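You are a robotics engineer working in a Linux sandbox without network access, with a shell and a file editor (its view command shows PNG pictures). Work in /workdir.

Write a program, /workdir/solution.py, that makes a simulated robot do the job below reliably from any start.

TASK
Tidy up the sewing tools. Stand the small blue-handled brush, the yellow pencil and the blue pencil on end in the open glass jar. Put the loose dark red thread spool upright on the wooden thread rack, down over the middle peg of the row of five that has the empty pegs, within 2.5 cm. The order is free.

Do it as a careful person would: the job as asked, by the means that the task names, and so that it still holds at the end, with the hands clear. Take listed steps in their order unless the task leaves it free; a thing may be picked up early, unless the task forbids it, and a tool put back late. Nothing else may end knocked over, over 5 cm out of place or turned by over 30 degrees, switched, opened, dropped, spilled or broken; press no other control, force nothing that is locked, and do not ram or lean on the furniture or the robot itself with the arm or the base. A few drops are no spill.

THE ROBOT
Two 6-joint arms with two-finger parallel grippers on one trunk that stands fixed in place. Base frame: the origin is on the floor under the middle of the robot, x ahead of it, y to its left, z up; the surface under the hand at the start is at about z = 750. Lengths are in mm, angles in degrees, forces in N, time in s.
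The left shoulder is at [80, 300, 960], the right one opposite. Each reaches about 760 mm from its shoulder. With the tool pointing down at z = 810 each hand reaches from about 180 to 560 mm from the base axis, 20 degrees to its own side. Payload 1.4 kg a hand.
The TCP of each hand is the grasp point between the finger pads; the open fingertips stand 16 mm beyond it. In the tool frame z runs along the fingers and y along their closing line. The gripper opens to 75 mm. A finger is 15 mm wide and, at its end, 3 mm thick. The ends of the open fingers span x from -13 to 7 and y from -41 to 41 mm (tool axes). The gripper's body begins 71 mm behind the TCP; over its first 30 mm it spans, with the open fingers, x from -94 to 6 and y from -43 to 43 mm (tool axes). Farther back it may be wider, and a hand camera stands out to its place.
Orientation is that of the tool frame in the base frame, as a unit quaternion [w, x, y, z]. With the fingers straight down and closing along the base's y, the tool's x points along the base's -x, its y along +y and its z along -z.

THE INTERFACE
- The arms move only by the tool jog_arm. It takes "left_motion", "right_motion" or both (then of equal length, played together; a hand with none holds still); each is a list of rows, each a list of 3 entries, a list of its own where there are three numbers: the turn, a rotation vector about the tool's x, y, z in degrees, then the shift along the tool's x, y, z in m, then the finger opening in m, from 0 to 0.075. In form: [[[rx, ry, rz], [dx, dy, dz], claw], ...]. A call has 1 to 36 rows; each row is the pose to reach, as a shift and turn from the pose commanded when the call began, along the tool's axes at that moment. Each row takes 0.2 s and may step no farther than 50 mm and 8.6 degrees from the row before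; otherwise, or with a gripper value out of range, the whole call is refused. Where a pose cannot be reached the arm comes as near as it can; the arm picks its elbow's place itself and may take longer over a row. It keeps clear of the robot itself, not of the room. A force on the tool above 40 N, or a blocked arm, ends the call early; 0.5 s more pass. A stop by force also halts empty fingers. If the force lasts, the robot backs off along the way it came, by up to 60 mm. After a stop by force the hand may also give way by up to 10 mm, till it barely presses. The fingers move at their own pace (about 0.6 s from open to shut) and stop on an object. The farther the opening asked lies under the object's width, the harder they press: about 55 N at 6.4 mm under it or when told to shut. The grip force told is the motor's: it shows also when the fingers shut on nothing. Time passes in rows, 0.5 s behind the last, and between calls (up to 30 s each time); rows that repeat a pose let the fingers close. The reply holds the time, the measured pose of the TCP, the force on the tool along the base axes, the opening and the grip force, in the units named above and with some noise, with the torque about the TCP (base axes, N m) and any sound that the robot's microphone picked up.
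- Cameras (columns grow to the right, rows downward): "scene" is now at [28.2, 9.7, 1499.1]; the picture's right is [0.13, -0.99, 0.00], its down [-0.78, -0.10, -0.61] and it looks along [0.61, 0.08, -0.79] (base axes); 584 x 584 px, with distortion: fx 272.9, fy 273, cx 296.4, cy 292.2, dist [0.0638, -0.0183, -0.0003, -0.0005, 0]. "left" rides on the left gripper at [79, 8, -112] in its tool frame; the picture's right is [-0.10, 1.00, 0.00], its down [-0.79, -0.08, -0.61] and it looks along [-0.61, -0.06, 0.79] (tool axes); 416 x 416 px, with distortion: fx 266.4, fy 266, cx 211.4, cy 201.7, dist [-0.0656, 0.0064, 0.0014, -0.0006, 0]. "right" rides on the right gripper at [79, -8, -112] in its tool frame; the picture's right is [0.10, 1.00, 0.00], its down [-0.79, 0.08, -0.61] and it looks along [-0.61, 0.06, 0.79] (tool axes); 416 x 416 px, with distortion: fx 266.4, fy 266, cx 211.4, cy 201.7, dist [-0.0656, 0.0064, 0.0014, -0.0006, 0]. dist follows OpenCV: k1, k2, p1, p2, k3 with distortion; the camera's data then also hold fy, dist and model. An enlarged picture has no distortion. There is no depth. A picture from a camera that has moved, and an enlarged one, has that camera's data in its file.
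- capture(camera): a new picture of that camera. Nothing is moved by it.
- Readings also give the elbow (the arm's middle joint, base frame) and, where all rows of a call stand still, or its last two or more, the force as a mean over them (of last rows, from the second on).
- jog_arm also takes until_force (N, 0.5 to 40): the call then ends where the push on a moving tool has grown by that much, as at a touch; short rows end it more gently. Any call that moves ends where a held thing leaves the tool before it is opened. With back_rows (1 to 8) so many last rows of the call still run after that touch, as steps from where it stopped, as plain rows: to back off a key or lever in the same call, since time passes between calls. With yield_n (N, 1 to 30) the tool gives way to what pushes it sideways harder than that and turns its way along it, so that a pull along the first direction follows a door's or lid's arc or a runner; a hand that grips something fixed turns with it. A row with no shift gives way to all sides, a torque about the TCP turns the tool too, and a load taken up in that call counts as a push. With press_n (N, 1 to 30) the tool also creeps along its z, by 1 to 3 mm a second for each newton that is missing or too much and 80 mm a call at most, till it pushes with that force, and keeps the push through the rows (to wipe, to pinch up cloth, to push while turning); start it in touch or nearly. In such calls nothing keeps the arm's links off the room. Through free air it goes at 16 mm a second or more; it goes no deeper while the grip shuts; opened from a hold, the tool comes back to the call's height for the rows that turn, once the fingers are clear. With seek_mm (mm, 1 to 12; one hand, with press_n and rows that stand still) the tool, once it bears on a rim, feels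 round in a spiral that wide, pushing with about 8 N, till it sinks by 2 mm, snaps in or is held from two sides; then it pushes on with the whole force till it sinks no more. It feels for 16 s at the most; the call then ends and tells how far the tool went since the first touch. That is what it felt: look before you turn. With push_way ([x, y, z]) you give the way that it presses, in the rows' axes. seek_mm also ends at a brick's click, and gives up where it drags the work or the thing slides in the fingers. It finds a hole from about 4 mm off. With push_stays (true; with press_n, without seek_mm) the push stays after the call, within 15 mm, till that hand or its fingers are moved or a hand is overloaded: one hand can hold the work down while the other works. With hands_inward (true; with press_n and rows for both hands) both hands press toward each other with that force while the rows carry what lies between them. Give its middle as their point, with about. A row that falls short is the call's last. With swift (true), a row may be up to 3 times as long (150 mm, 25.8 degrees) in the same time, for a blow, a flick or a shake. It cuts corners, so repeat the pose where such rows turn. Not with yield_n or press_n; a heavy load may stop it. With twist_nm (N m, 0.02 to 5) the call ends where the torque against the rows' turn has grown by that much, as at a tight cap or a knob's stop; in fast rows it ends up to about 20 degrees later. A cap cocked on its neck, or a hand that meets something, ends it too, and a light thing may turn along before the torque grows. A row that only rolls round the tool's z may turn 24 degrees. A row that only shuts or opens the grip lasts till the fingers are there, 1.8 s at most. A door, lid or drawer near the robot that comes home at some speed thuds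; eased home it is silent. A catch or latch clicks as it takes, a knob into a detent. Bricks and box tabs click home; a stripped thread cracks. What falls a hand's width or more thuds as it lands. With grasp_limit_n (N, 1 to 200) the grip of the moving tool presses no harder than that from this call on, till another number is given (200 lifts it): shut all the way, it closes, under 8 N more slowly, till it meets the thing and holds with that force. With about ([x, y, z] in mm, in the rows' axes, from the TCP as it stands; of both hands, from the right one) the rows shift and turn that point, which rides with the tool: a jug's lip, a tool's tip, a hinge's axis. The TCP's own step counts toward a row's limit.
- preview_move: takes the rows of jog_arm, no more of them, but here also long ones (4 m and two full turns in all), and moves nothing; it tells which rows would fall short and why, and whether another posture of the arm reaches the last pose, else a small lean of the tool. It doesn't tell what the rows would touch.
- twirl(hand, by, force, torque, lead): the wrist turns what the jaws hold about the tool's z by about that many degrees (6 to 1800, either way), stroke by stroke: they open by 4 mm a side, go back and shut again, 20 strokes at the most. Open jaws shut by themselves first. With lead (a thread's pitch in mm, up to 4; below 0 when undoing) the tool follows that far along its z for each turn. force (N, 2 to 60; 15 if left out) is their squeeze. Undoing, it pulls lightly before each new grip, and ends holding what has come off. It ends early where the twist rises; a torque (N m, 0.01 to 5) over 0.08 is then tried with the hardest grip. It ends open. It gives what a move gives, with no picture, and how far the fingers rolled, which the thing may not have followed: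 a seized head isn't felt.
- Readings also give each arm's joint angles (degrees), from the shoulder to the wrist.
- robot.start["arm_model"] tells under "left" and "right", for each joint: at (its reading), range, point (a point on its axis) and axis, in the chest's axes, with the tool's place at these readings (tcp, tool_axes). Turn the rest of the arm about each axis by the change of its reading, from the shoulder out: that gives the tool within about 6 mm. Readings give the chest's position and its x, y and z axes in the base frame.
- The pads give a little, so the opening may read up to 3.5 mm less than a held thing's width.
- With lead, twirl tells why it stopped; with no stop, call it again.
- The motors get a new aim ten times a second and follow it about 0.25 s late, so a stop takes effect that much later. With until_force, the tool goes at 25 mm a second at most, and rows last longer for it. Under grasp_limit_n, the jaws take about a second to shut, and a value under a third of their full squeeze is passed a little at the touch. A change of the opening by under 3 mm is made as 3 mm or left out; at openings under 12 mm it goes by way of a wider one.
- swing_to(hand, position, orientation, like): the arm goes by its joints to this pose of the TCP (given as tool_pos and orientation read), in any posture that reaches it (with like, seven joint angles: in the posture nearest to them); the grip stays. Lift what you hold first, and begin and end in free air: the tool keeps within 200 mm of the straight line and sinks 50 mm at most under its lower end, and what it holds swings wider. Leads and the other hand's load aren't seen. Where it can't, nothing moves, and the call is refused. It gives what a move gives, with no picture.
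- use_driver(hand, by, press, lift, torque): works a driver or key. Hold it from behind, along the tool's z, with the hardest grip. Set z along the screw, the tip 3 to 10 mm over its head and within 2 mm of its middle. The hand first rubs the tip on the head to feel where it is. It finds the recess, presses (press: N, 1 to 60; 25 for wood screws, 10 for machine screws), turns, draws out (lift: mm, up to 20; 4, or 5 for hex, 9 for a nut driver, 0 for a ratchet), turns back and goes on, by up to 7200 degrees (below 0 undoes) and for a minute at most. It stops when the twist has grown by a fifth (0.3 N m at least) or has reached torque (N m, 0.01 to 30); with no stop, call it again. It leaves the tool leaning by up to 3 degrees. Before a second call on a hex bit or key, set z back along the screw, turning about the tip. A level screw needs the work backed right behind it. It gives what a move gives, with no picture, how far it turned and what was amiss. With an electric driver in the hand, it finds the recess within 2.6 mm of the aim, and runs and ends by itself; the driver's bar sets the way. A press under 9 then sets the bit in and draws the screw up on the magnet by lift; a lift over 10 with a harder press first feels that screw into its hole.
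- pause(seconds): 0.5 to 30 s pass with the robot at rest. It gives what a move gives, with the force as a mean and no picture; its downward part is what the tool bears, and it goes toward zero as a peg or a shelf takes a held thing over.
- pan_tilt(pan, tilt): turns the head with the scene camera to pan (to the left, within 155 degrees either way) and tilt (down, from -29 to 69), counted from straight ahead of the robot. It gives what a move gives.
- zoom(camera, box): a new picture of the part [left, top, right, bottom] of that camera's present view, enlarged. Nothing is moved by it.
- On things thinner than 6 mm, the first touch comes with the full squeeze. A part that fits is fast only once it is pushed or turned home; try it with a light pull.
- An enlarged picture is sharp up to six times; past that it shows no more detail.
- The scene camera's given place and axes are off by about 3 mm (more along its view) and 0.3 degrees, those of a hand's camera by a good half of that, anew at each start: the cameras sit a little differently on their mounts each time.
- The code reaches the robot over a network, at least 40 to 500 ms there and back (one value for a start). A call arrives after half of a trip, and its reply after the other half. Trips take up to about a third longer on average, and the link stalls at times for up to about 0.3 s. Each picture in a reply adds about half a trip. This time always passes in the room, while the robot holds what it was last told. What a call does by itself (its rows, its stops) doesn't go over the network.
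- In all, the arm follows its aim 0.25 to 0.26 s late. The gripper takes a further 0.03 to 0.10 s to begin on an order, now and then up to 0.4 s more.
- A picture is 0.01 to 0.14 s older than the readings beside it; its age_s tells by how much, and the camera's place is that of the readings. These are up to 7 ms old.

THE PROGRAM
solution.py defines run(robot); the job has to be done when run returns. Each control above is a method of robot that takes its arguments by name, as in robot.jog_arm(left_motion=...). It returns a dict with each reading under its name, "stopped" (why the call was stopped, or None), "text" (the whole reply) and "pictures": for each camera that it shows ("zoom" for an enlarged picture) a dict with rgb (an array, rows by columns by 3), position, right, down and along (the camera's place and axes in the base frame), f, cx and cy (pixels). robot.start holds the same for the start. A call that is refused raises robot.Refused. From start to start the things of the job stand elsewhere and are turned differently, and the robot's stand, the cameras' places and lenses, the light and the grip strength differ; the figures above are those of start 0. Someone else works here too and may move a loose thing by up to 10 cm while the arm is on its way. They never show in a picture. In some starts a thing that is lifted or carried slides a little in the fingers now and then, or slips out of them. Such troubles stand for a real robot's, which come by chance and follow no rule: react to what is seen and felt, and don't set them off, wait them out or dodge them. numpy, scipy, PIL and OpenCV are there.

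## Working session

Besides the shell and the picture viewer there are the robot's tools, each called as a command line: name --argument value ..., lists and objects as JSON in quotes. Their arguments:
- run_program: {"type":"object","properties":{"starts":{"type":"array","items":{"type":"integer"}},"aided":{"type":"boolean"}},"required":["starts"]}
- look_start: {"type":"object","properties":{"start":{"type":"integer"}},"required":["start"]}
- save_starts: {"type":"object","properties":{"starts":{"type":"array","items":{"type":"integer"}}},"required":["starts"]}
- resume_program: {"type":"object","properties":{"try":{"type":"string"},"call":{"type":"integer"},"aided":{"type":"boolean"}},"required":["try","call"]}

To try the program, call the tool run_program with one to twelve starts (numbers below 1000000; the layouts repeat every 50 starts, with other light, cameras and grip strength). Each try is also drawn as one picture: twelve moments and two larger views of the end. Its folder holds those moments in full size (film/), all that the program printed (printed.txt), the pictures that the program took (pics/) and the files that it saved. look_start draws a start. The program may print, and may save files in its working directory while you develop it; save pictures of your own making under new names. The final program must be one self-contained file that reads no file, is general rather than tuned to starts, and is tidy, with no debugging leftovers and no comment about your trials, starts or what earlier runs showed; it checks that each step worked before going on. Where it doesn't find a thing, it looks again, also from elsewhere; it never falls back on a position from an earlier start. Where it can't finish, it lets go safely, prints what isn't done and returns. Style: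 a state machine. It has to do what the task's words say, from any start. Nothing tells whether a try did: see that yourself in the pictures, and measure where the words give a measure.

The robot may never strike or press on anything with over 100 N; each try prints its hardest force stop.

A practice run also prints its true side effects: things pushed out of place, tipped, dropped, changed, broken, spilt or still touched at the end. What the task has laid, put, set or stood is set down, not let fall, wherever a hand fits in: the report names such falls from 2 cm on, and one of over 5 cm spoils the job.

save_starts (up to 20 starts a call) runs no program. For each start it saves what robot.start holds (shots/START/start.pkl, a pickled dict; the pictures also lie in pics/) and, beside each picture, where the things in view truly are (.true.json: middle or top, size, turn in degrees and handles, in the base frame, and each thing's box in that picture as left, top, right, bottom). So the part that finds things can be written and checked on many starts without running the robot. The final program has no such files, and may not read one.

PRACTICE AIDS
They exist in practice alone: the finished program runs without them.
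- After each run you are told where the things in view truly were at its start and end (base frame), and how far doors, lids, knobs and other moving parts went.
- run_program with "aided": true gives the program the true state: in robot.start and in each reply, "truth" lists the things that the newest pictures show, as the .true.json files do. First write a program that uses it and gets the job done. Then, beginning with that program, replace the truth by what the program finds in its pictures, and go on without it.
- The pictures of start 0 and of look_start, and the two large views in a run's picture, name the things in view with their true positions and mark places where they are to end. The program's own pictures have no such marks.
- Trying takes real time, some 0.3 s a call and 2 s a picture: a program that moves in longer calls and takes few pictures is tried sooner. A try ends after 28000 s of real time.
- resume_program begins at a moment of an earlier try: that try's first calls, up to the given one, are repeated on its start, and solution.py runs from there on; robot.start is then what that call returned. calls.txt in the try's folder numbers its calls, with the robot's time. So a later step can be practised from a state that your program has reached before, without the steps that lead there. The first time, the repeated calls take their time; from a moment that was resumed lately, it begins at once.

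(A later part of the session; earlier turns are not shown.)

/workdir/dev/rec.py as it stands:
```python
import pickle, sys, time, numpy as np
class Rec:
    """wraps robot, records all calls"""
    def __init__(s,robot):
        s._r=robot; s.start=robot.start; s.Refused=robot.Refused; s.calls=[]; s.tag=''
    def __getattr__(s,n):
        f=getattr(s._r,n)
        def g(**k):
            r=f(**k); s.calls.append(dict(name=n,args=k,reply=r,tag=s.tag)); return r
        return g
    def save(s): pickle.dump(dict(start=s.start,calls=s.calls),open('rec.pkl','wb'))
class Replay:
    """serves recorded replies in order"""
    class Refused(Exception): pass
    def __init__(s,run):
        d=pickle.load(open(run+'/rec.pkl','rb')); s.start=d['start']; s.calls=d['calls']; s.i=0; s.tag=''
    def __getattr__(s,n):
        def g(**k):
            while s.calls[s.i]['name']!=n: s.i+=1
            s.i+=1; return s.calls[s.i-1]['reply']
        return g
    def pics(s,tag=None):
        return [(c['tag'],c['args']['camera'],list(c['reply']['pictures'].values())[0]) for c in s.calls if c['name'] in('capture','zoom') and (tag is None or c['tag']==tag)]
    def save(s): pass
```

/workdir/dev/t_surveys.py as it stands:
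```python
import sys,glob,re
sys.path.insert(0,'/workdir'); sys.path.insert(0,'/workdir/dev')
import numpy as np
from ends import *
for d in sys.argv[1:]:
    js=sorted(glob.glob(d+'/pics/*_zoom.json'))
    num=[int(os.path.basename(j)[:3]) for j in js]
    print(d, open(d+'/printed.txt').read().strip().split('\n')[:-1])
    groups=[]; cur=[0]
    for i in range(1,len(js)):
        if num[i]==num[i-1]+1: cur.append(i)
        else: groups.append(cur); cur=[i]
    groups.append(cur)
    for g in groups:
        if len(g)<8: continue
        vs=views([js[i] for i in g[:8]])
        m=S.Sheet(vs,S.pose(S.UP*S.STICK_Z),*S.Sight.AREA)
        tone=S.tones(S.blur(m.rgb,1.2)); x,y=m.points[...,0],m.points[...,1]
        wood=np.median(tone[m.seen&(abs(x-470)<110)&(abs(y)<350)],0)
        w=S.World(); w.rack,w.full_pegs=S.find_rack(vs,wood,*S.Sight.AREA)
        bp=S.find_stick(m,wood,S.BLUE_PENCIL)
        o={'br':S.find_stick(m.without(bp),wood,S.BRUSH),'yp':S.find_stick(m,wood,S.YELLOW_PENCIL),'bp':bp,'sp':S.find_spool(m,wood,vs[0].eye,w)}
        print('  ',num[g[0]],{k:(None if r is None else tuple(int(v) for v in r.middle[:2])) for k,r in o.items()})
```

run_program --starts '[40,41,42,43,44,45,46,47,48,49]' --aided false

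```text
start 40: the program ran to its end; ended at 442 s after 203 calls; force stops 0; side effects: none; picture: runs/020_start40/film.png
truly, at the start (base frame, mm): lint brush middle [336.0, -205.0, 753.0], turned -168.0 degrees; button jar middle [649.0, -295.0, 796.0], turned 57.0 degrees; pencil middle [443.0, -105.0, 754.0], turned -16.0 degrees; pencil middle [485.0, -408.0, 754.0], turned -78.0 degrees; thread spool middle [500.0, 210.0, 778.0], turned 90.0 degrees; free thread peg top [498.0, 70.0, 762.0], turned -90.0 degrees; thread spool middle [420.0, 450.0, 778.0], turned 90.0 degrees; thread spool middle [542.0, 150.0, 790.0], turned 129.0 degrees; thread spool middle [420.0, 550.0, 778.0], turned 90.0 degrees; thread spool middle [542.0, 110.0, 790.0], turned 46.0 degrees; thread spool middle [498.0, -10.0, 790.0], turned -61.0 degrees; thread spool middle [542.0, 70.0, 790.0], turned -161.0 degrees; thread spool middle [542.0, -10.0, 790.0], turned -136.0 degrees; thread stand middle [520.0, 70.0, 773.0], turned -90.0 degrees; thread spool middle [542.0, 30.0, 790.0], turned -27.0 degrees
truly, at the end (base frame, mm): lint brush middle [653.0, -284.0, 807.0], turned -119.0 degrees; button jar middle [649.0, -295.0, 796.0], turned 57.0 degrees; pencil middle [657.0, -295.0, 833.0], turned 9.0 degrees; pencil middle [662.0, -292.0, 830.0], turned -135.0 degrees; thread spool middle [497.0, 71.0, 790.0], turned 90.0 degrees; free thread peg top [498.0, 70.0, 762.0], turned -90.0 degrees; thread spool middle [420.0, 450.0, 778.0], turned 90.0 degrees; thread spool middle [420.0, 550.0, 778.0], turned 90.0 degrees
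truly, parts that move: bobbin box lid turns from 0 (shut) to 120 (open) degrees: -0 at the start, -0 to -0 on the way, -0 at the end; hem gauge slider slides from 0 (shut) to 100 (open) mm: 0 at the start, 0 to 0 on the way, 0 at the end; handwheel turns from 0 (shut) to 360 (open) degrees: 0 at the start, 0 to 0 on the way, 0 at the end; stitch dial turns from 0 (shut) to 180 (open) degrees: 0 at the start, 0 to 0 on the way, 0 at the end; stitch length dial turns from 0 (shut) to 240 (open) degrees: 150 at the start, 150 to 150 on the way, 150 at the end; stitch width wheel turns from 0 (shut) to 100 (open) degrees: 50 at the start, 50 to 50 on the way, 50 at the end; red clip jaw turns from 0 (shut) to 32 (open) degrees: -0 at the start, -0 to -0 on the way, -0 at the end
Setback in insert: the brush can't be brought to its place in this grip
Setback in insert: the brush can't be brought to its place in this grip
All four things are in their places.

start 41: the program ran to its end; ended at 340 s after 169 calls; force stops 0; side effects: none; picture: runs/020_start41/film.png
truly, at the start (base frame, mm): lint brush middle [320.0, -61.0, 753.0], turned 126.0 degrees; button jar middle [573.0, -187.0, 796.0], turned 171.0 degrees; pencil middle [449.0, -102.0, 754.0], turned -74.0 degrees; pencil middle [469.0, -370.0, 754.0], turned 19.0 degrees; thread spool middle [450.0, 260.0, 778.0], turned 90.0 degrees; free thread peg top [448.0, 120.0, 762.0], turned -90.0 degrees; thread spool middle [492.0, 200.0, 790.0], turned 129.0 degrees; thread spool middle [370.0, 500.0, 778.0], turned 90.0 degrees; thread spool middle [492.0, 160.0, 790.0], turned 46.0 degrees; thread spool middle [448.0, 40.0, 790.0], turned -61.0 degrees; thread spool middle [492.0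, 120.0, 790.0], turned -161.0 degrees; thread stand middle [470.0, 120.0, 773.0], turned -90.0 degrees; thread spool middle [492.0, 80.0, 790.0], turned -27.0 degrees; thread spool middle [492.0, 40.0, 790.0], turned -136.0 degrees; thread spool middle [370.0, 600.0, 778.0], turned 90.0 degrees; bobbin middle [568.0, 135.0, 760.0], turned 90.0 degrees
truly, at the end (base frame, mm): lint brush middle [579.0, -177.0, 805.0], turned 82.0 degrees; button jar middle [573.0, -187.0, 796.0], turned 171.0 degrees; pencil middle [572.0, -168.0, 839.0], turned 83.0 degrees; pencil middle [587.0, -185.0, 831.0], turned 35.0 degrees; thread spool middle [448.0, 121.0, 790.0], turned 90.0 degrees; free thread peg top [448.0, 120.0, 762.0], turned -90.0 degrees; thread spool middle [370.0, 500.0, 778.0], turned 90.0 degrees; thread spool middle [370.0, 600.0, 778.0], turned 90.0 degrees; monitor middle [485.0, -780.0, 962.0], turned 90.0 degrees; remote control middle [575.0, -540.0, 759.0], turned -142.0 degrees; thread spool middle [492.0, 200.0, 790.0], turned 129.0 degrees; iron heat dial middle [595.0, 640.0, 849.0], turned to 0.0 degrees (shut 0.0, open 270.0)
truly, parts that move: remote button two slides from 0 (shut) to 2 (open) mm: -0 at the start, -0 to -0 on the way, -0 at the end; remote button one slides from 0 (shut) to 2 (open) mm: -0 at the start, -0 to -0 on the way, -0 at the end; remote next button slides from 0 (shut) to 2 (open) mm: -0 at the start, -0 to -0 on the way, -0 at the end; remote back button slides from 0 (shut) to 2 (open) mm: -0 at the start, -0 to -0 on the way, -0 at the end; iron heat dial turns from 0 (shut) to 270 (open) degrees: 0 at the start, 0 to 0 on the way, 0 at the end; bobbin box lid turns from 0 (shut) to 120 (open) degrees: -0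 at the start, -0 to -0 on the way, -0 at the end; red clip jaw turns from 0 (shut) to 32 (open) degrees: -0 at the start, -0 to -0 on the way, -0 at the end; stitch dial turns from 0 (shut) to 180 (open) degrees: 0 at the start, 0 to 0 on the way, 0 at the end
All four things are in their places.

start 42: the program ran to its end; ended at 335 s after 190 calls; force stops 0; side effects: none; picture: runs/020_start42/film.png
truly, at the start (base frame, mm): lint brush middle [361.0, -66.0, 753.0], turned 144.0 degrees; button jar middle [621.0, -195.0, 796.0], turned 132.0 degrees; pencil middle [471.0, -55.0, 754.0], turned 90.0 degrees; pencil middle [510.0, -317.0, 754.0], turned -85.0 degrees; thread spool middle [500.0, 260.0, 778.0], turned 90.0 degrees; free thread peg top [498.0, 120.0, 762.0], turned -90.0 degrees; thread spool middle [498.0, 40.0, 790.0], turned -61.0 degrees; thread spool middle [542.0, 120.0, 790.0], turned -161.0 degrees; thread spool middle [542.0, 80.0, 790.0], turned -27.0 degrees; thread spool middle [542.0, 160.0, 790.0], turned 46.0 degrees; thread spool middle [542.0, 40.0, 790.0], turned -136.0 degrees; thread stand middle [520.0, 120.0, 773.0], turned -90.0 degrees; thread spool middle [542.0, 200.0, 790.0], turned 129.0 degrees
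truly, at the end (base frame, mm): lint brush middle [626.0, -188.0, 807.0], turned 16.0 degrees; button jar middle [621.0, -195.0, 796.0], turned 132.0 degrees; pencil middle [625.0, -208.0, 830.0], turned 146.0 degrees; pencil middle [635.0, -195.0, 831.0], turned 21.0 degrees; thread spool middle [498.0, 120.0, 790.0], turned 90.0 degrees; free thread peg top [499.0, 120.0, 762.0], turned -90.0 degrees; thread spool middle [420.0, 500.0, 778.0], turned 90.0 degrees; thread spool middle [420.0, 600.0, 778.0], turned 90.0 degrees; monitor middle [535.0, -780.0, 962.0], turned 90.0 degrees
truly, parts that move: bobbin box lid turns from 0 (shut) to 120 (open) degrees: -0 at the start, -0 to -0 on the way, -0 at the end; remote button one slides from 0 (shut) to 2 (open) mm: -0 at the start, -0 to -0 on the way, -0 at the end; remote button two slides from 0 (shut) to 2 (open) mm: -0 at the start, -0 to -0 on the way, -0 at the end; red clip jaw turns from 0 (shut) to 32 (open) degrees: -0 at the start, -0 to -0 on the way, -0 at the end; handwheel turns from 0 (shut) to 360 (open) degrees: 0 at the start, 0 to 0 on the way, 0 at the end; stitch dial turns from 0 (shut) to 180 (open) degrees: 0 at the start, 0 to 0 on the way, 0 at the end; power switch turns from -14 (shut) to 14 (open) degrees: 14 at the start, 14 to 14 on the way, 14 at the end; stitch length dial turns from 0 (shut) to 240 (open) degrees: 150 at the start, 150 to 150 on the way, 150 at the end
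Setback in confirm: the yellow pencil isn't seen where it was
Setback in grasp: the blue pencil slipped out
All four things are in their places.

start 43: the program ran to its end; ended at 613 s after 291 calls; force stops 0; side effects: none; picture: runs/020_start43/film.png
truly, at the start (base frame, mm): lint brush middle [436.0, -109.0, 753.0], turned 92.0 degrees; button jar middle [710.0, -95.0, 796.0], turned 171.0 degrees; pencil middle [506.0, -13.0, 754.0], turned -6.0 degrees; pencil middle [577.0, -151.0, 754.0], turned 95.0 degrees; thread spool middle [550.0, 310.0, 778.0], turned 90.0 degrees; free thread peg top [548.0, 170.0, 762.0], turned -90.0 degrees; thread spool middle [592.0, 250.0, 790.0], turned 129.0 degrees; thread spool middle [592.0, 210.0, 790.0], turned 46.0 degrees; thread stand middle [570.0, 170.0, 773.0], turned -90.0 degrees; thread spool middle [592.0, 170.0, 790.0], turned -161.0 degrees; thread spool middle [592.0, 130.0, 790.0], turned -27.0 degrees; thread spool middle [548.0, 90.0, 790.0], turned -61.0 degrees; thread spool middle [470.0, 550.0, 778.0], turned 90.0 degrees; thread spool middle [592.0, 90.0, 790.0], turned -136.0 degrees; bobbin middle [668.0, 155.0, 760.0], turned 90.0 degrees; bobbin box lid middle [681.0, 155.0, 772.0], turned to -0.0 degrees (shut 0.0, open 120.0)
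truly, at the end (base frame, mm): lint brush middle [721.0, -92.0, 807.0], turned -11.0 degrees; button jar middle [710.0, -95.0, 796.0], turned 171.0 degrees; pencil middle [721.0, -91.0, 833.0], turned 52.0 degrees; pencil middle [717.0, -83.0, 831.0], turned 37.0 degrees; thread spool middle [547.0, 170.0, 790.0], turned 91.0 degrees; free thread peg top [548.0, 170.0, 762.0], turned -90.0 degrees; monitor power button middle [415.0, -695.0, 888.0], slid to -0.0 (shut 0.0, open 2.0); thread spool middle [470.0, 550.0, 778.0], turned 90.0 degrees; thread spool middle [470.0, 650.0, 778.0], turned 90.0 degrees; monitor middle [585.0, -730.0, 962.0], turned 90.0 degrees
truly, parts that move: bobbin box lid turns from 0 (shut) to 120 (open) degrees: -0 at the start, -0 to -0 on the way, -0 at the end; handwheel turns from 0 (shut) to 360 (open) degrees: 0 at the start, 0 to 0 on the way, 0 at the end; green clip jaw turns from 0 (shut) to 32 (open) degrees: -0 at the start, -0 to -0 on the way, -0 at the end; red clip jaw turns from 0 (shut) to 32 (open) degrees: -0 at the start, -0 to -0 on the way, -0 at the end; monitor power button slides from 0 (shut) to 2 (open) mm: -0 at the start, -0 to -0 on the way, -0 at the end
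Setback in confirm: the brush isn't seen where it was
Setback in insert: the brush can't be brought to its place in this grip
Setback in confirm: the blue pencil isn't seen where it was
Setback in confirm: the blue pencil isn't seen where it was
Setback in confirm: the blue pencil isn't seen where it was
All four things are in their places.

start 44: the program ran to its end; ended at 506 s after 221 calls; force stops 0; side effects: none; picture: runs/020_start44/film.png
truly, at the start (base frame, mm): lint brush middle [416.0, 4.0, 753.0], turned -77.0 degrees; button jar middle [497.0, -176.0, 796.0], turned -153.0 degrees; pencil middle [471.0, -5.0, 754.0], turned 90.0 degrees; pencil middle [529.0, -288.0, 754.0], turned 15.0 degrees; thread spool middle [500.0, 310.0, 778.0], turned 90.0 degrees; free thread peg top [498.0, 170.0, 762.0], turned -90.0 degrees; thread spool middle [498.0, 90.0, 790.0], turned -61.0 degrees; button middle [491.0, -164.0, 756.0], turned 150.0 degrees; thread spool middle [542.0, 130.0, 790.0], turned -27.0 degrees; thread spool middle [542.0, 90.0, 790.0], turned -136.0 degrees; button middle [489.0, -188.0, 756.0], turned -156.0 degrees; thread spool middle [542.0, 170.0, 790.0], turned -161.0 degrees; thread stand middle [520.0, 170.0, 773.0], turned -90.0 degrees; thread spool middle [542.0, 210.0, 790.0], turned 46.0 degrees; button middle [511.0, -177.0, 756.0], turned -160.0 degrees; thread spool middle [542.0, 250.0, 790.0], turned 129.0 degrees
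truly, at the end (base frame, mm): lint brush middle [502.0, -166.0, 808.0], turned 52.0 degrees; button jar middle [497.0, -176.0, 796.0], turned -153.0 degrees; pencil middle [502.0, -172.0, 832.0], turned -149.0 degrees; pencil middle [510.0, -170.0, 831.0], turned 54.0 degrees; thread spool middle [498.0, 171.0, 790.0], turned 91.0 degrees; free thread peg top [498.0, 170.0, 762.0], turned -90.0 degrees; monitor power button middle [365.0, -695.0, 888.0], slid to -0.0 (shut 0.0, open 2.0); thread spool middle [420.0, 550.0, 778.0], turned 90.0 degrees; thread spool middle [420.0, 650.0, 778.0], turned 90.0 degrees; monitor middle [535.0, -730.0, 962.0], turned 90.0 degrees; thread spool middle [542.0, 250.0, 790.0], turned 129.0 degrees
truly, parts that move: bobbin box lid turns from 0 (shut) to 120 (open) degrees: -0 at the start, -0 to -0 on the way, -0 at the end; handwheel turns from 0 (shut) to 360 (open) degrees: 0 at the start, 0 to 0 on the way, 0 at the end; remote button two slides from 0 (shut) to 2 (open) mm: -0 at the start, -0 to -0 on the way, -0 at the end; remote button one slides from 0 (shut) to 2 (open) mm: -0 at the start, -0 to -0 on the way, -0 at the end; remote next button slides from 0 (shut) to 2 (open) mm: -0 at the start, -0 to -0 on the way, -0 at the end; remote back button slides from 0 (shut) to 2 (open) mm: -0 at the start, -0 to -0 on the way, -0 at the end; red clip jaw turns from 0 (shut) to 32 (open) degrees: -0 at the start, -0 to -0 on the way, -0 at the end; power switch turns from -14 (shut) to 14 (open) degrees: 14 at the start, 14 to 14 on the way, 14 at the end
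All four things are in their places.

start 45: the program ran to its end; ended at 407 s after 211 calls; force stops 0; side effects: none; picture: runs/020_start45/film.png
truly, at the start (base frame, mm): lint brush middle [444.0, -131.0, 753.0], turned -162.0 degrees; button jar middle [592.0, -120.0, 796.0], turned 129.0 degrees; pencil middle [383.0, 39.0, 754.0], turned 1.0 degrees; pencil middle [520.0, -317.0, 754.0], turned 114.0 degrees; free thread peg top [498.0, 170.0, 762.0], turned -90.0 degrees; remote control middle [625.0, -490.0, 759.0], turned -142.0 degrees; thread spool middle [498.0, 90.0, 790.0], turned -61.0 degrees; thread spool middle [542.0, 130.0, 790.0], turned -27.0 degrees; thread spool middle [542.0, 90.0, 790.0], turned -136.0 degrees; thread spool middle [542.0, 170.0, 790.0], turned -161.0 degrees; thread stand middle [520.0, 170.0, 773.0], turned -90.0 degrees; thread spool middle [542.0, 210.0, 790.0], turned 46.0 degrees; thread spool middle [542.0, 250.0, 790.0], turned 129.0 degrees; handwheel middle [728.0, -539.0, 976.0], turned to 0.0 degrees (shut 0.0, open 360.0); pin dish middle [645.0, 15.0, 759.0], turned 90.0 degrees; sewing machine plug middle [711.0, -569.0, 790.0], turned -100.0 degrees
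truly, at the end (base frame, mm): lint brush middle [602.0, -112.0, 805.0], turned -114.0 degrees; button jar middle [592.0, -120.0, 796.0], turned 129.0 degrees; pencil middle [600.0, -121.0, 833.0], turned -21.0 degrees; pencil middle [605.0, -128.0, 832.0], turned 7.0 degrees; thread spool middle [499.0, 171.0, 790.0], turned 91.0 degrees; free thread peg top [498.0, 170.0, 762.0], turned -90.0 degrees; monitor power button middle [365.0, -695.0, 888.0], slid to -0.0 (shut 0.0, open 2.0); thread spool middle [420.0, 550.0, 778.0], turned 90.0 degrees; thread spool middle [420.0, 650.0, 778.0], turned 90.0 degrees; monitor middle [535.0, -730.0, 962.0], turned 90.0 degrees; thread spool middle [542.0, 250.0, 790.0], turned 129.0 degrees
truly, parts that move: handwheel turns from 0 (shut) to 360 (open) degrees: 0 at the start, 0 to 0 on the way, 0 at the end; remote button two slides from 0 (shut) to 2 (open) mm: -0 at the start, -0 to -0 on the way, -0 at the end; bobbin box lid turns from 0 (shut) to 120 (open) degrees: -0 at the start, -0 to -0 on the way, -0 at the end; remote next button slides from 0 (shut) to 2 (open) mm: -0 at the start, -0 to -0 on the way, -0 at the end; remote ok button slides from 0 (shut) to 2 (open) mm: -0 at the start, -0 to -0 on the way, -0 at the end; stitch length dial turns from 0 (shut) to 240 (open) degrees: 150 at the start, 150 to 150 on the way, 150 at the end; red clip jaw turns from 0 (shut) to 32 (open) degrees: -0 at the start, -0 to -0 on the way, -0 at the end; monitor power button slides from 0 (shut) to 2 (open) mm: -0 at the start, -0 to -0 on the way, -0 at the end
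Setback in grasp: the fingers closed to 0.0 mm
All four things are in their places.

start 46: the program ran to its end; ended at 341 s after 191 calls; force stops 0; side effects: none; picture: runs/020_start46/film.png
truly, at the start (base frame, mm): lint brush middle [335.0, -143.0, 753.0], turned 47.0 degrees; button jar middle [630.0, -139.0, 796.0], turned -175.0 degrees; pencil middle [471.0, -55.0, 754.0], turned 90.0 degrees; pencil middle [521.0, -290.0, 754.0], turned 8.0 degrees; thread spool middle [500.0, 260.0, 778.0], turned 90.0 degrees; free thread peg top [498.0, 120.0, 762.0], turned -90.0 degrees; thread spool middle [420.0, 500.0, 778.0], turned 90.0 degrees; thread spool middle [542.0, 200.0, 790.0], turned 129.0 degrees; thread spool middle [542.0, 160.0, 790.0], turned 46.0 degrees; thread spool middle [498.0, 40.0, 790.0], turned -61.0 degrees; thread spool middle [542.0, 120.0, 790.0], turned -161.0 degrees; thread stand middle [520.0, 120.0, 773.0], turned -90.0 degrees; thread spool middle [542.0, 80.0, 790.0], turned -27.0 degrees; thread spool middle [420.0, 600.0, 778.0], turned 90.0 degrees; thread spool middle [542.0, 40.0, 790.0], turned -136.0 degrees; bobbin middle [618.0, 135.0, 760.0], turned 90.0 degrees
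truly, at the end (base frame, mm): lint brush middle [630.0, -126.0, 805.0], turned 74.0 degrees; button jar middle [630.0, -139.0, 796.0], turned -176.0 degrees; pencil middle [631.0, -132.0, 832.0], turned -121.0 degrees; pencil middle [638.0, -128.0, 831.0], turned 68.0 degrees; thread spool middle [498.0, 120.0, 790.0], turned 90.0 degrees; free thread peg top [498.0, 120.0, 762.0], turned -90.0 degrees; thread spool middle [420.0, 500.0, 778.0], turned 90.0 degrees; thread spool middle [420.0, 600.0, 778.0], turned 90.0 degrees; monitor power button middle [365.0, -745.0, 888.0], slid to -0.0 (shut 0.0, open 2.0); monitor middle [535.0, -780.0, 962.0], turned 90.0 degrees
truly, parts that move: bobbin box lid turns from 0 (shut) to 120 (open) degrees: -0 at the start, -0 to -0 on the way, -0 at the end; remote button one slides from 0 (shut) to 2 (open) mm: -0 at the start, -0 to -0 on the way, -0 at the end; remote button two slides from 0 (shut) to 2 (open) mm: -0 at the start, -0 to -0 on the way, -0 at the end; red clip jaw turns from 0 (shut) to 32 (open) degrees: -0 at the start, -0 to -0 on the way, -0 at the end; monitor power button slides from 0 (shut) to 2 (open) mm: -0 at the start, -0 to -0 on the way, -0 at the end
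Setback in confirm: the brush isn't seen where it was
All four things are in their places.

start 47: the program ran to its end; ended at 349 s after 185 calls; force stops 0; side effects: none; picture: runs/020_start47/film.png
truly, at the start (base frame, mm): lint brush middle [444.0, -240.0, 753.0], turned -161.0 degrees; button jar middle [603.0, -250.0, 796.0], turned -159.0 degrees; pencil middle [471.0, -105.0, 754.0], turned 90.0 degrees; pencil middle [498.0, -393.0, 754.0], turned -162.0 degrees; thread spool middle [500.0, 210.0, 778.0], turned 90.0 degrees; free thread peg top [498.0, 70.0, 762.0], turned -90.0 degrees; thread spool middle [420.0, 450.0, 778.0], turned 90.0 degrees; thread spool middle [542.0, 150.0, 790.0], turned 129.0 degrees; thread spool middle [420.0, 550.0, 778.0], turned 90.0 degrees; thread spool middle [498.0, -10.0, 790.0], turned -61.0 degrees; thread spool middle [542.0, 110.0, 790.0], turned 46.0 degrees; button middle [594.0, -261.0, 756.0], turned -162.0 degrees; button middle [598.0, -237.0, 756.0], turned 144.0 degrees; thread spool middle [542.0, 70.0, 790.0], turned -161.0 degrees; thread spool middle [542.0, -10.0, 790.0], turned -136.0 degrees; button middle [617.0, -252.0, 756.0], turned -165.0 degrees
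truly, at the end (base frame, mm): lint brush middle [605.0, -258.0, 803.0], turned -11.0 degrees; button jar middle [603.0, -250.0, 796.0], turned -159.0 degrees; pencil middle [610.0, -233.0, 837.0], turned -132.0 degrees; pencil middle [622.0, -252.0, 838.0], turned 165.0 degrees; thread spool middle [499.0, 70.0, 790.0], turned 91.0 degrees; free thread peg top [498.0, 70.0, 762.0], turned -90.0 degrees; thread spool middle [420.0, 450.0, 778.0], turned 90.0 degrees; thread spool middle [420.0, 550.0, 778.0], turned 90.0 degrees
truly, parts that move: bobbin box lid turns from 0 (shut) to 120 (open) degrees: -0 at the start, -0 to -0 on the way, -0 at the end; handwheel turns from 0 (shut) to 360 (open) degrees: 0 at the start, 0 to 0 on the way, 0 at the end; stitch dial turns from 0 (shut) to 180 (open) degrees: 0 at the start, 0 to 0 on the way, 0 at the end; stitch length dial turns from 0 (shut) to 240 (open) degrees: 150 at the start, 150 to 150 on the way, 150 at the end; red clip jaw turns from 0 (shut) to 32 (open) degrees: -0 at the start, -0 to -0 on the way, -0 at the end
All four things are in their places.

start 48: the program ran to its end; ended at 458 s after 205 calls; force stops 0; side effects: none; picture: runs/020_start48/film.png
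truly, at the start (base frame, mm): lint brush middle [432.0, -109.0, 753.0], turned -39.0 degrees; button jar middle [669.0, -202.0, 796.0], turned -177.0 degrees; pencil middle [525.0, -167.0, 754.0], turned -81.0 degrees; pencil middle [594.0, -339.0, 754.0], turned -137.0 degrees; thread spool middle [550.0, 210.0, 778.0], turned 90.0 degrees; free thread peg top [548.0, 70.0, 762.0], turned -90.0 degrees; thread spool middle [470.0, 450.0, 778.0], turned 90.0 degrees; thread spool middle [548.0, -10.0, 790.0], turned -61.0 degrees; thread spool middle [470.0, 550.0, 778.0], turned 90.0 degrees; thread spool middle [592.0, 150.0, 790.0], turned 129.0 degrees; thread spool middle [592.0, 110.0, 790.0], turned 46.0 degrees; thread spool middle [592.0, -10.0, 790.0], turned -136.0 degrees; thread spool middle [592.0, 70.0, 790.0], turned -161.0 degrees; thread spool middle [592.0, 30.0, 790.0], turned -27.0 degrees; thread stand middle [570.0, 70.0, 773.0], turned -90.0 degrees
truly, at the end (base frame, mm): lint brush middle [678.0, -207.0, 807.0], turned -33.0 degrees; button jar middle [669.0, -202.0, 796.0], turned -177.0 degrees; pencil middle [671.0, -216.0, 831.0], turned -45.0 degrees; pencil middle [681.0, -197.0, 831.0], turned 35.0 degrees; thread spool middle [547.0, 70.0, 790.0], turned 90.0 degrees; free thread peg top [548.0, 70.0, 762.0], turned -90.0 degrees; thread spool middle [470.0, 450.0, 778.0], turned 90.0 degrees; thread spool middle [470.0, 550.0, 778.0], turned 90.0 degrees
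truly, parts that move: bobbin box lid turns from 0 (shut) to 120 (open) degrees: -0 at the start, -0 to -0 on the way, -0 at the end; remote button one slides from 0 (shut) to 2 (open) mm: -0 at the start, -0 to -0 on the way, -0 at the end; remote button two slides from 0 (shut) to 2 (open) mm: -0 at the start, -0 to -0 on the way, -0 at the end; remote back button slides from 0 (shut) to 2 (open) mm: -0 at the start, -0 to -0 on the way, -0 at the end; remote next button slides from 0 (shut) to 2 (open) mm: -0 at the start, -0 to -0 on the way, -0 at the end
Setback in grasp: the yellow pencil slipped out
All four things are in their places.

start 49: the program ran to its end; ended at 367 s after 193 calls; force stops 0; side effects: none; picture: runs/020_start49/film.png
truly, at the start (base frame, mm): lint brush middle [481.0, -175.0, 753.0], turned -102.0 degrees; button jar middle [653.0, -221.0, 796.0], turned -167.0 degrees; pencil middle [461.0, -42.0, 754.0], turned 3.0 degrees; pencil middle [552.0, -367.0, 754.0], turned -58.0 degrees; thread spool middle [550.0, 260.0, 778.0], turned 90.0 degrees; free thread peg top [548.0, 120.0, 762.0], turned -90.0 degrees; thread spool middle [592.0, 200.0, 790.0], turned 129.0 degrees; thread spool middle [470.0, 500.0, 778.0], turned 90.0 degrees; thread spool middle [592.0, 160.0, 790.0], turned 46.0 degrees; thread stand middle [570.0, 120.0, 773.0], turned -90.0 degrees; thread spool middle [592.0, 120.0, 790.0], turned -161.0 degrees; thread spool middle [592.0, 80.0, 790.0], turned -27.0 degrees; thread spool middle [548.0, 40.0, 790.0], turned -61.0 degrees; thread spool middle [592.0, 40.0, 790.0], turned -136.0 degrees; monitor power button middle [415.0, -745.0, 888.0], slid to -0.0 (shut 0.0,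 open 2.0); bobbin box lid middle [681.0, 105.0, 772.0], turned to -0.0 degrees (shut 0.0, open 120.0)
truly, at the end (base frame, mm): lint brush middle [657.0, -230.0, 806.0], turned -91.0 degrees; button jar middle [653.0, -221.0, 796.0], turned -167.0 degrees; pencil middle [666.0, -211.0, 834.0], turned 18.0 degrees; pencil middle [666.0, -220.0, 830.0], turned 7.0 degrees; thread spool middle [548.0, 120.0, 790.0], turned 91.0 degrees; free thread peg top [548.0, 120.0, 762.0], turned -90.0 degrees; thread spool middle [470.0, 500.0, 778.0], turned 90.0 degrees; monitor power button middle [415.0, -745.0, 888.0], slid to -0.0 (shut 0.0, open 2.0); thread spool middle [470.0, 600.0, 778.0], turned 90.0 degrees
truly, parts that move: monitor power button slides from 0 (shut) to 2 (open) mm: -0 at the start, -0 to -0 on the way, -0 at the end; bobbin box lid turns from 0 (shut) to 120 (open) degrees: -0 at the start, -0 to -0 on the way, -0 at the end; remote button two slides from 0 (shut) to 2 (open) mm: -0 at the start, -0 to -0 on the way, -0 at the end; remote button one slides from 0 (shut) to 2 (open) mm: -0 at the start, -0 to -0 on the way, -0 at the end; remote back button slides from 0 (shut) to 2 (open) mm: -0 at the start, -0 to -0 on the way, -0 at the end; remote next button slides from 0 (shut) to 2 (open) mm: -0 at the start, -0 to -0 on the way, -0 at the end; remote ok button slides from 0 (shut) to 2 (open) mm: -0 at the start, -0 to -0 on the way, -0 at the end; handwheel turns from 0 (shut) to 360 (open) degrees: 0 at the start, 0 to 0 on the way, 0 at the end
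Setback in confirm: the blue pencil isn't seen where it was
All four things are in their places.
```

```bash
cd /workdir && python3 dev/ends.py 020; python3 - <<'PY'
s=open('/workdir/dev/t_surveys.py').read()
s=s.replace("if num[i]==num[i-1]+1: cur.append(i)","if num[i]==num[i-1]+1 or (num[i]==num[i-1]+2 and len(cur)<8 and not glob.glob(d+'/pics/%03d_*'%(num[i]-1)) and len(cur)>1): cur.append(i)")
open('/workdir/dev/t_surveys.py','w').write(s)
PY
python3 dev/t_surveys.py runs/019_start39 runs/020_start40 runs/020_start42 runs/020_start43 runs/020_start45 runs/020_start46 runs/020_start48 runs/020_start49
```

```text
runs/019_start39 ["Setback in confirm: the brush isn't seen where it was", "Setback in confirm: the yellow pencil isn't seen where it was"]
   6 {'br': (449, -138), 'yp': (547, -352), 'bp': (516, -108), 'sp': (544, 202)}
   43 {'br': (449, -138), 'yp': (547, -353), 'bp': (516, -107), 'sp': (545, 202)}
   59 {'br': (391, -214), 'yp': (547, -353), 'bp': (516, -107), 'sp': (544, 202)}
   93 {'br': (736, -221), 'yp': (547, -353), 'bp': (516, -107), 'sp': (545, 202)}
   107 {'br': (736, -221), 'yp': (547, -353), 'bp': (516, -107), 'sp': (544, 202)}
   142 {'br': None, 'yp': (733, -215), 'bp': (516, -107), 'sp': (544, 202)}
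   175 {'br': (831, -243), 'yp': (734, -216), 'bp': None, 'sp': (544, 202)}
   211 {'br': (831, -243), 'yp': (734, -216), 'bp': None, 'sp': None}
runs/020_start40 ["Setback in insert: the brush can't be brought to its place in this grip", "Setback in insert: the brush can't be brought to its place in this grip"]
   6 {'br': (330, -205), 'yp': (489, -409), 'bp': (448, -103), 'sp': (502, 212)}
   43 {'br': (331, -205), 'yp': (489, -409), 'bp': (448, -103), 'sp': (501, 212)}
   69 {'br': (337, -201), 'yp': (488, -408), 'bp': (448, -103), 'sp': (501, 212)}
   96 {'br': (338, -200), 'yp': (488, -408), 'bp': (447, -103), 'sp': (501, 212)}
   129 {'br': (698, -304), 'yp': (489, -409), 'bp': (448, -103), 'sp': (501, 212)}
   162 {'br': (698, -302), 'yp': None, 'bp': (448, -103), 'sp': (502, 212)}
   194 {'br': (700, -302), 'yp': None, 'bp': (711, -321), 'sp': (502, 212)}
   228 {'br': (700, -302), 'yp': None, 'bp': (711, -321), 'sp': None}
runs/020_start42 ["Setback in confirm: the yellow pencil isn't seen where it was", 'Setback in grasp: the blue pencil slipped out']
   7 {'br': (360, -72), 'yp': (508, -325), 'bp': (470, -59), 'sp': (499, 252)}
   44 {'br': (361, -72), 'yp': (509, -326), 'bp': (470, -59), 'sp': (499, 252)}
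   80 {'br': (680, -212), 'yp': (509, -326), 'bp': (470, -60), 'sp': (499, 252)}
   94 {'br': (680, -212), 'yp': (508, -326), 'bp': (470, -59), 'sp': (499, 252)}
   129 {'br': (678, -210), 'yp': (682, -222), 'bp': (470, -60), 'sp': (499, 252)}
   150 {'br': (678, -210), 'yp': (682, -222), 'bp': (465, -62), 'sp': (499, 252)}
   183 {'br': (678, -210), 'yp': None, 'bp': (733, -258), 'sp': (499, 252)}
   212 {'br': (678, -210), 'yp': None, 'bp': (733, -258), 'sp': None}
runs/020_start43 ["Setback in confirm: the brush isn't seen where it was", "Setback in insert: the brush can't be brought to its place in this grip", "Setback in confirm: the blue pencil isn't seen where it was", "Setback in confirm: the blue pencil isn't seen where it was", "Setback in confirm: the blue pencil isn't seen where it was"]
   6 {'br': (438, -102), 'yp': (579, -145), 'bp': (511, -7), 'sp': (555, 317)}
   43 {'br': (438, -102), 'yp': (580, -146), 'bp': (511, -7), 'sp': (555, 317)}
   58 {'br': (373, -81), 'yp': (579, -146), 'bp': (511, -7), 'sp': (555, 317)}
   97 {'br': (371, -80), 'yp': (579, -146), 'bp': (511, -7), 'sp': (555, 317)}
   131 {'br': (790, -96), 'yp': (579, -146), 'bp': (511, -7), 'sp': (555, 317)}
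   153 {'br': (790, -96), 'yp': (419, -146), 'bp': (511, -7), 'sp': (555, 317)}
   187 {'br': None, 'yp': (775, -91), 'bp': (511, -7), 'sp': (555, 317)}
   201 {'br': None, 'yp': (775, -91), 'bp': (511, -7), 'sp': (555, 317)}
   215 {'br': None, 'yp': (775, -91), 'bp': (511, -7), 'sp': (555, 317)}
   229 {'br': None, 'yp': (775, -91), 'bp': (511, -7), 'sp': (555, 317)}
   252 {'br': None, 'yp': (775, -91), 'bp': (426, 0), 'sp': (555, 317)}
   291 {'br': None, 'yp': (775, -91), 'bp': (795, -99), 'sp': (555, 317)}
   320 {'br': None, 'yp': (775, -91), 'bp': (795, -99), 'sp': None}
runs/020_start45 ['Setback in grasp: the fingers closed to 0.0 mm']
   6 {'br': None, 'yp': (519, -311), 'bp': (384, 45), 'sp': (499, 317)}
   43 {'br': (436, -127), 'yp': (519, -311), 'bp': (384, 45), 'sp': (498, 317)}
   67 {'br': (418, -125), 'yp': (519, -311), 'bp': (384, 45), 'sp': (498, 317)}
   89 {'br': (492, -93), 'yp': (519, -311), 'bp': (384, 45), 'sp': (499, 317)}
   124 {'br': (639, -113), 'yp': (519, -310), 'bp': (383, 45), 'sp': (498, 317)}
   157 {'br': (647, -110), 'yp': (649, -124), 'bp': (384, 45), 'sp': (498, 317)}
   198 {'br': None, 'yp': None, 'bp': None, 'sp': (498, 317)}
   234 {'br': None, 'yp': None, 'bp': None, 'sp': None}
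runs/020_start46 ["Setback in confirm: the brush isn't seen where it was"]
   6 {'br': (312, -169), 'yp': (521, -297), 'bp': (467, -60), 'sp': (495, 252)}
   43 {'br': (312, -169), 'yp': (522, -297), 'bp': (467, -60), 'sp': (495, 252)}
   57 {'br': (312, -169), 'yp': (522, -297), 'bp': (467, -59), 'sp': (495, 252)}
   90 {'br': (665, -141), 'yp': (521, -297), 'bp': (467, -59), 'sp': (495, 252)}
   114 {'br': (664, -141), 'yp': (410, -303), 'bp': (467, -60), 'sp': (495, 252)}
   147 {'br': (664, -141), 'yp': None, 'bp': (467, -60), 'sp': (495, 252)}
   180 {'br': (665, -141), 'yp': None, 'bp': (716, -150), 'sp': (495, 252)}
   211 {'br': (666, -141), 'yp': None, 'bp': (716, -150), 'sp': None}
runs/020_start48 ['Setback in grasp: the yellow pencil slipped out']
   6 {'br': (432, -114), 'yp': (591, -345), 'bp': (524, -173), 'sp': (551, 207)}
   43 {'br': (432, -114), 'yp': (591, -345), 'bp': (524, -173), 'sp': (551, 207)}
   78 {'br': (740, -233), 'yp': (591, -345), 'bp': (524, -173), 'sp': (550, 207)}
   103 {'br': (741, -234), 'yp': (415, -351), 'bp': (523, -173), 'sp': (550, 207)}
   127 {'br': (740, -233), 'yp': (414, -344), 'bp': (524, -173), 'sp': (550, 207)}
   160 {'br': (740, -233), 'yp': (735, -223), 'bp': (524, -173), 'sp': (551, 207)}
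   194 {'br': None, 'yp': None, 'bp': None, 'sp': (550, 207)}
   230 {'br': None, 'yp': None, 'bp': None, 'sp': None}
runs/020_start49 ["Setback in confirm: the blue pencil isn't seen where it was"]
   6 {'br': (479, -182), 'yp': (552, -377), 'bp': (462, -48), 'sp': (547, 253)}
   43 {'br': (479, -182), 'yp': (553, -377), 'bp': (462, -48), 'sp': (547, 253)}
   79 {'br': (715, -255), 'yp': (553, -377), 'bp': (462, -48), 'sp': (547, 253)}
   105 {'br': (714, -255), 'yp': (417, -380), 'bp': (462, -48), 'sp': (547, 254)}
   139 {'br': (715, -256), 'yp': (711, -247), 'bp': (461, -48), 'sp': (547, 253)}
   153 {'br': (715, -256), 'yp': (711, -247), 'bp': (468, -114), 'sp': (547, 254)}
   186 {'br': None, 'yp': (711, -247), 'bp': None, 'sp': (547, 253)}
   217 {'br': None, 'yp': (711, -247), 'bp': None, 'sp': None}
```

View /workdir/dev/ends_020.png

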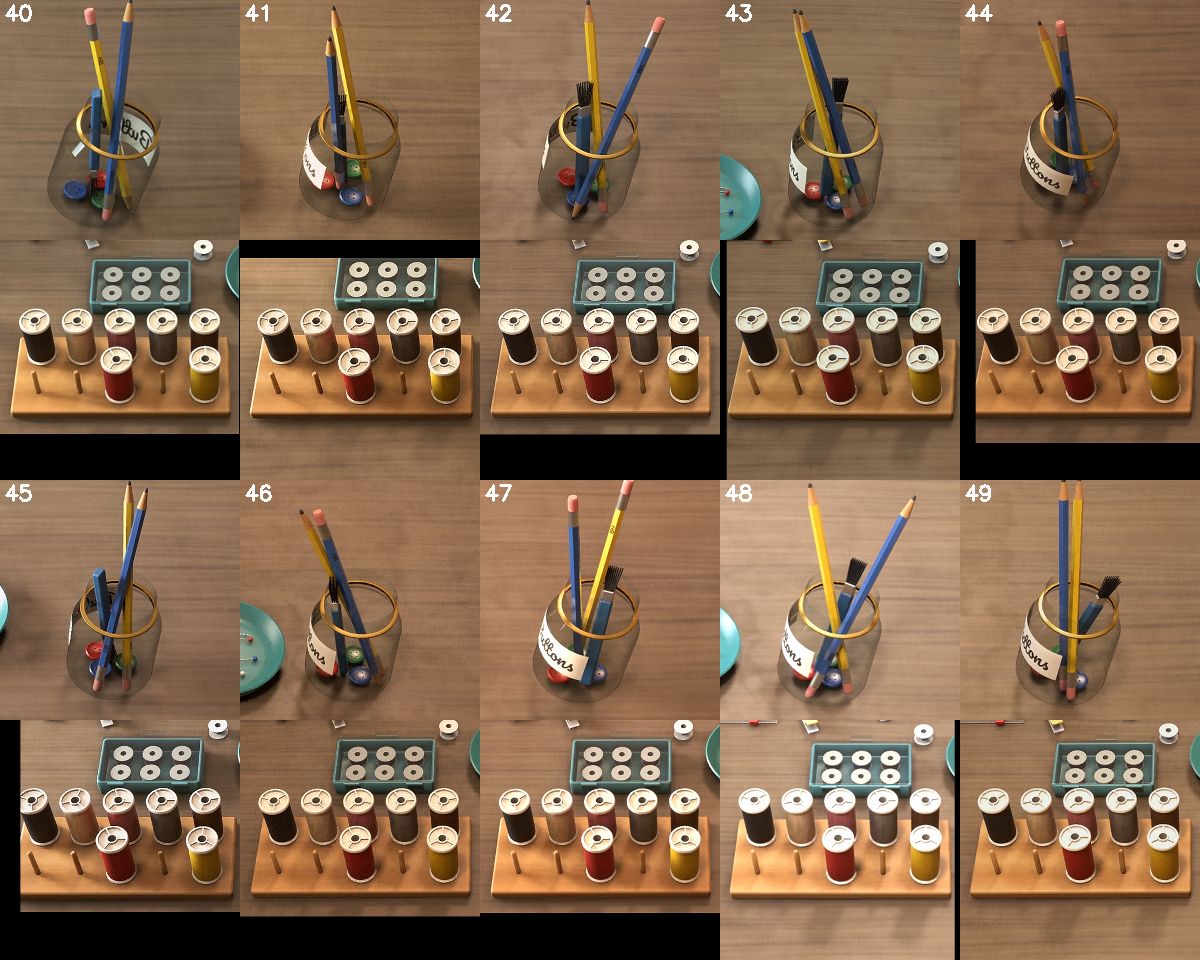

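```bash
cd /workdir && cp solution.py dev/solution_020.py && cp -r src src_020 && for s in 020_start43 020_start45 020_start46 020_start42; do ls runs/$s/pics | grep "right.png\|left.png" | sed 's/.png//' | tr '\n' ' '; echo; done; ls dev; cat dev/wrap.py
```

```text
000_left 000_right 016_left 019_left 023_left 026_left 030_right 033_right 037_right 040_right 054_right 069_right 109_right 128_right 142_right 165_right 184_right 198_right 212_right 226_right 240_right 263_right 288_right 302_left 308_left 310_left 312_left 
000_left 000_right 016_left 019_left 023_left 026_left 030_right 033_right 037_right 040_right 053_right 079_right 100_right 120_right 136_right 155_right 169_right 194_right 208_left 215_left 217_left 219_left 221_left 223_left 225_left 
000_left 000_right 016_left 019_left 023_left 026_left 030_right 033_right 037_right 040_right 053_right 067_right 087_right 101_right 126_right 145_right 158_right 178_right 191_left 197_left 199_left 201_left 204_left 
000_left 000_right 017_left 020_left 024_left 027_left 031_right 034_right 038_right 041_right 055_right 077_right 091_right 105_right 126_right 140_right 161_right 181_right 194_left 200_left 202_left 204_left 
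__pycache__
align.py
align2.py
build.sh
collect.py
ed.py
ends.py
ends_019.png
ends_020.png
errmodel.py
ev.py
findpose.py
fric.py
lag.py
lib.py
load.py
m_far.py
m_tip.py
maps.py
mm.py
poses.pkl
rec.py
sol_collect.py
solution_020.py
strips.py
sum.sh
t1.py
t2.py
t3.py
t4.py
t_cal.py
t_face.py
t_find.py
t_free.py
t_lying.py
t_maps.py
t_mask.py
t_moves.py
t_over.py
t_over2.py
t_peg.py
t_plan.py
t_plan2.py
t_plan3.py
t_rack.py
t_sheet.py
t_spool.py
t_stand.py
t_stand2.py
t_stick.py
t_surveys.py
t_sync.py
tp.py
views.pkl
wrap.py
x_spool.py
sys.path.insert(0,'/workdir/dev')
from rec import *
import traceback
np.set_printoptions(precision=1,suppress=True,linewidth=200)
Rod.__repr__=lambda r:f"Rod({r.end} {r.way*100})"
def _ang(T):
    f=np.cross(T[:3,1],UP); return round(bearing(f)/DEG), round(math.atan2(T[:3,2]@f,-T[2,2])/DEG)
def _trace(name):
    f=getattr(Job,name)
    @functools.wraps(f)
    def g(self):
        self.robot.tag=name+':'+(self.kind.name if self.kind else '')
        print(f"[{len(self.robot.calls)}] {name} {self.kind.name if self.kind else ''}"+(f" {self.arm.side} {self.pickup.down[:3,3]} {_ang(self.pickup.down)} roll {round(math.asin(self.pickup.down[2,1])/DEG)} o{self.pickup.opening} {'REST '+str(self.rest.down[:3,3]) if self.rest else ''}" if name in('approach',) else ''))
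        sys.stdout.flush()
        n=f(self)
        if name in('look','search'): print('   seen',{k.name[:4]:(r.middle.round().astype(int).tolist() if r else None) for k,r in self.world.things.items()},'jar',self.world.jar,'others',len(self.world.other_spools),'pegs',len(self.world.full_pegs),'done',[k.name[:4] for k in self.done])
        return n
    setattr(Job,name,g)
for _n in 'prepare calibrate look search select approach confirm grasp lay_down show aim insert thread release recover finish'.split():
    if hasattr(Job,_n): _trace(_n)
def run(robot):
    if not isinstance(robot,Replay): sys.stdout=open('out.txt','w'); robot=Rec(robot)
    try: globals().get('main',lambda r:Job(r).run())(robot)
    except Exception: traceback.print_exc(file=sys.stdout); raise
    finally: robot.save(); sys.stdout.flush()
# remember the calibrated pose of every view and the job's beliefs for offline work
_hand=Sight.hand
def _h(self,arm):
    v,ok=_hand(self,arm); self.robot.calls[-1]['meta']=dict(pose=v.pose,ok=ok,tool=arm.pose,opening=arm.opening,wood=dict(self.wood),**_beliefs()); 
    if not ok: print('  (no grain match)')
    return v,ok
Sight.hand=_h
_scene=Sight.scene
def _s(self,*a,**k):
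    v=_scene(self,*a,**k); j=_JOB[0]; self.robot.calls[-1]['meta']=dict(pose=v.pose,tool=j.arm and j.arm.pose,opening=j.arm and j.arm.opening,wood=dict(self.wood),**_beliefs()); return v
Sight.scene=_s
_JOB=[]; _init=Job.__init__
def _i(self,robot): _init(self,robot); _JOB[:]=[self]
Job.__init__=_i
def _beliefs():
    j=_JOB[0]; t=lambda r:r and (r.end.copy(),r.way.copy(),r.length,r.radius)
    return dict(full_pegs=j.world.full_pegs,rack=j.world.rack,jar=j.world.jar,held=t(j.held),things={k.name:t(r) for k,r in j.world.things.items()},spools=[t(r) for r in j.world.racked_spools()],kind=j.kind and j.kind.name)
def _say(owner,name,text):
    f=getattr(owner,name) if owner else globals()[name]
    def g(*a,**k):
        r=f(*a,**k); t=text(r,*a)
        if t: print('  ',*t)
        return r
    setattr(owner,name,g) if owner else globals().__setitem__(name,g)
_say(None,'find_held_stick',lambda r,v,w,k,t,h:('held',_JOB[0].arm.opening,r,r and round(r.apart(h),1)))
_say(Job,'unchanged',lambda r,j:not r and ('CHANGED',))
_say(Arm,'grip',lambda r,a,o:o==0 and ('gripped',a.opening))
_say(None,'find_stick',lambda r,s,w,k,e=None:e is not None and abs(e.way[2])<.01 and ('confirm',r and round(r.apart(e),1)))
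_say(None,'fit_held_spool',lambda r,v,t,h:('spool held',r,r and round(r.apart(h),1)))
_say(None,'fit_rack',lambda r,v,k,p:('rack',None if r is None else (r-k)[:3,3]))
_say(Job,'glide',lambda r,j,t,*a:j.arm.miss(t)>5 and ('miss',j.arm.pose[:3,3]-t[:3,3],j.arm.reply[j.arm.side+'_force']))
```

```bash
cd /workdir && cat dev/rec.py | head -60; python3 - <<'PY'
from PIL import Image,ImageDraw
L=[('020_start43','198'),('020_start43','226'),('020_start43','240'),('020_start42','091'),('019_start39','104'),('020_start46','053'),('020_start46','067'),('020_start45','053')]
im=Image.new('RGB',(4*320,2*320))
for i,(s,n) in enumerate(L):
    t=Image.open(f'runs/{s}/pics/{n}_right.png').convert('RGB').resize((320,320)); ImageDraw.Draw(t).text((3,3),s+' '+n,fill='white'); im.paste(t,(i%4*320,i//4*320))
im.save('dev/conf.png')
PY
```

```text
import pickle, sys, time, numpy as np
class Rec:
    """wraps robot, records all calls"""
    def __init__(s,robot):
        s._r=robot; s.start=robot.start; s.Refused=robot.Refused; s.calls=[]; s.tag=''
    def __getattr__(s,n):
        f=getattr(s._r,n)
        def g(**k):
            r=f(**k); s.calls.append(dict(name=n,args=k,reply=r,tag=s.tag)); return r
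        return g
    def save(s): pickle.dump(dict(start=s.start,calls=s.calls),open('rec.pkl','wb'))
class Replay:
    """serves recorded replies in order"""
    class Refused(Exception): pass
    def __init__(s,run):
        d=pickle.load(open(run+'/rec.pkl','rb')); s.start=d['start']; s.calls=d['calls']; s.i=0; s.tag=''
    def __getattr__(s,n):
        def g(**k):
            while s.calls[s.i]['name']!=n: s.i+=1
            s.i+=1; return s.calls[s.i-1]['reply']
        return g
    def pics(s,tag=None):
        return [(c['tag'],c['args']['camera'],list(c['reply']['pictures'].values())[0]) for c in s.calls if c['name'] in('capture','zoom') and (tag is None or c['tag']==tag)]
    def save(s): pass
```

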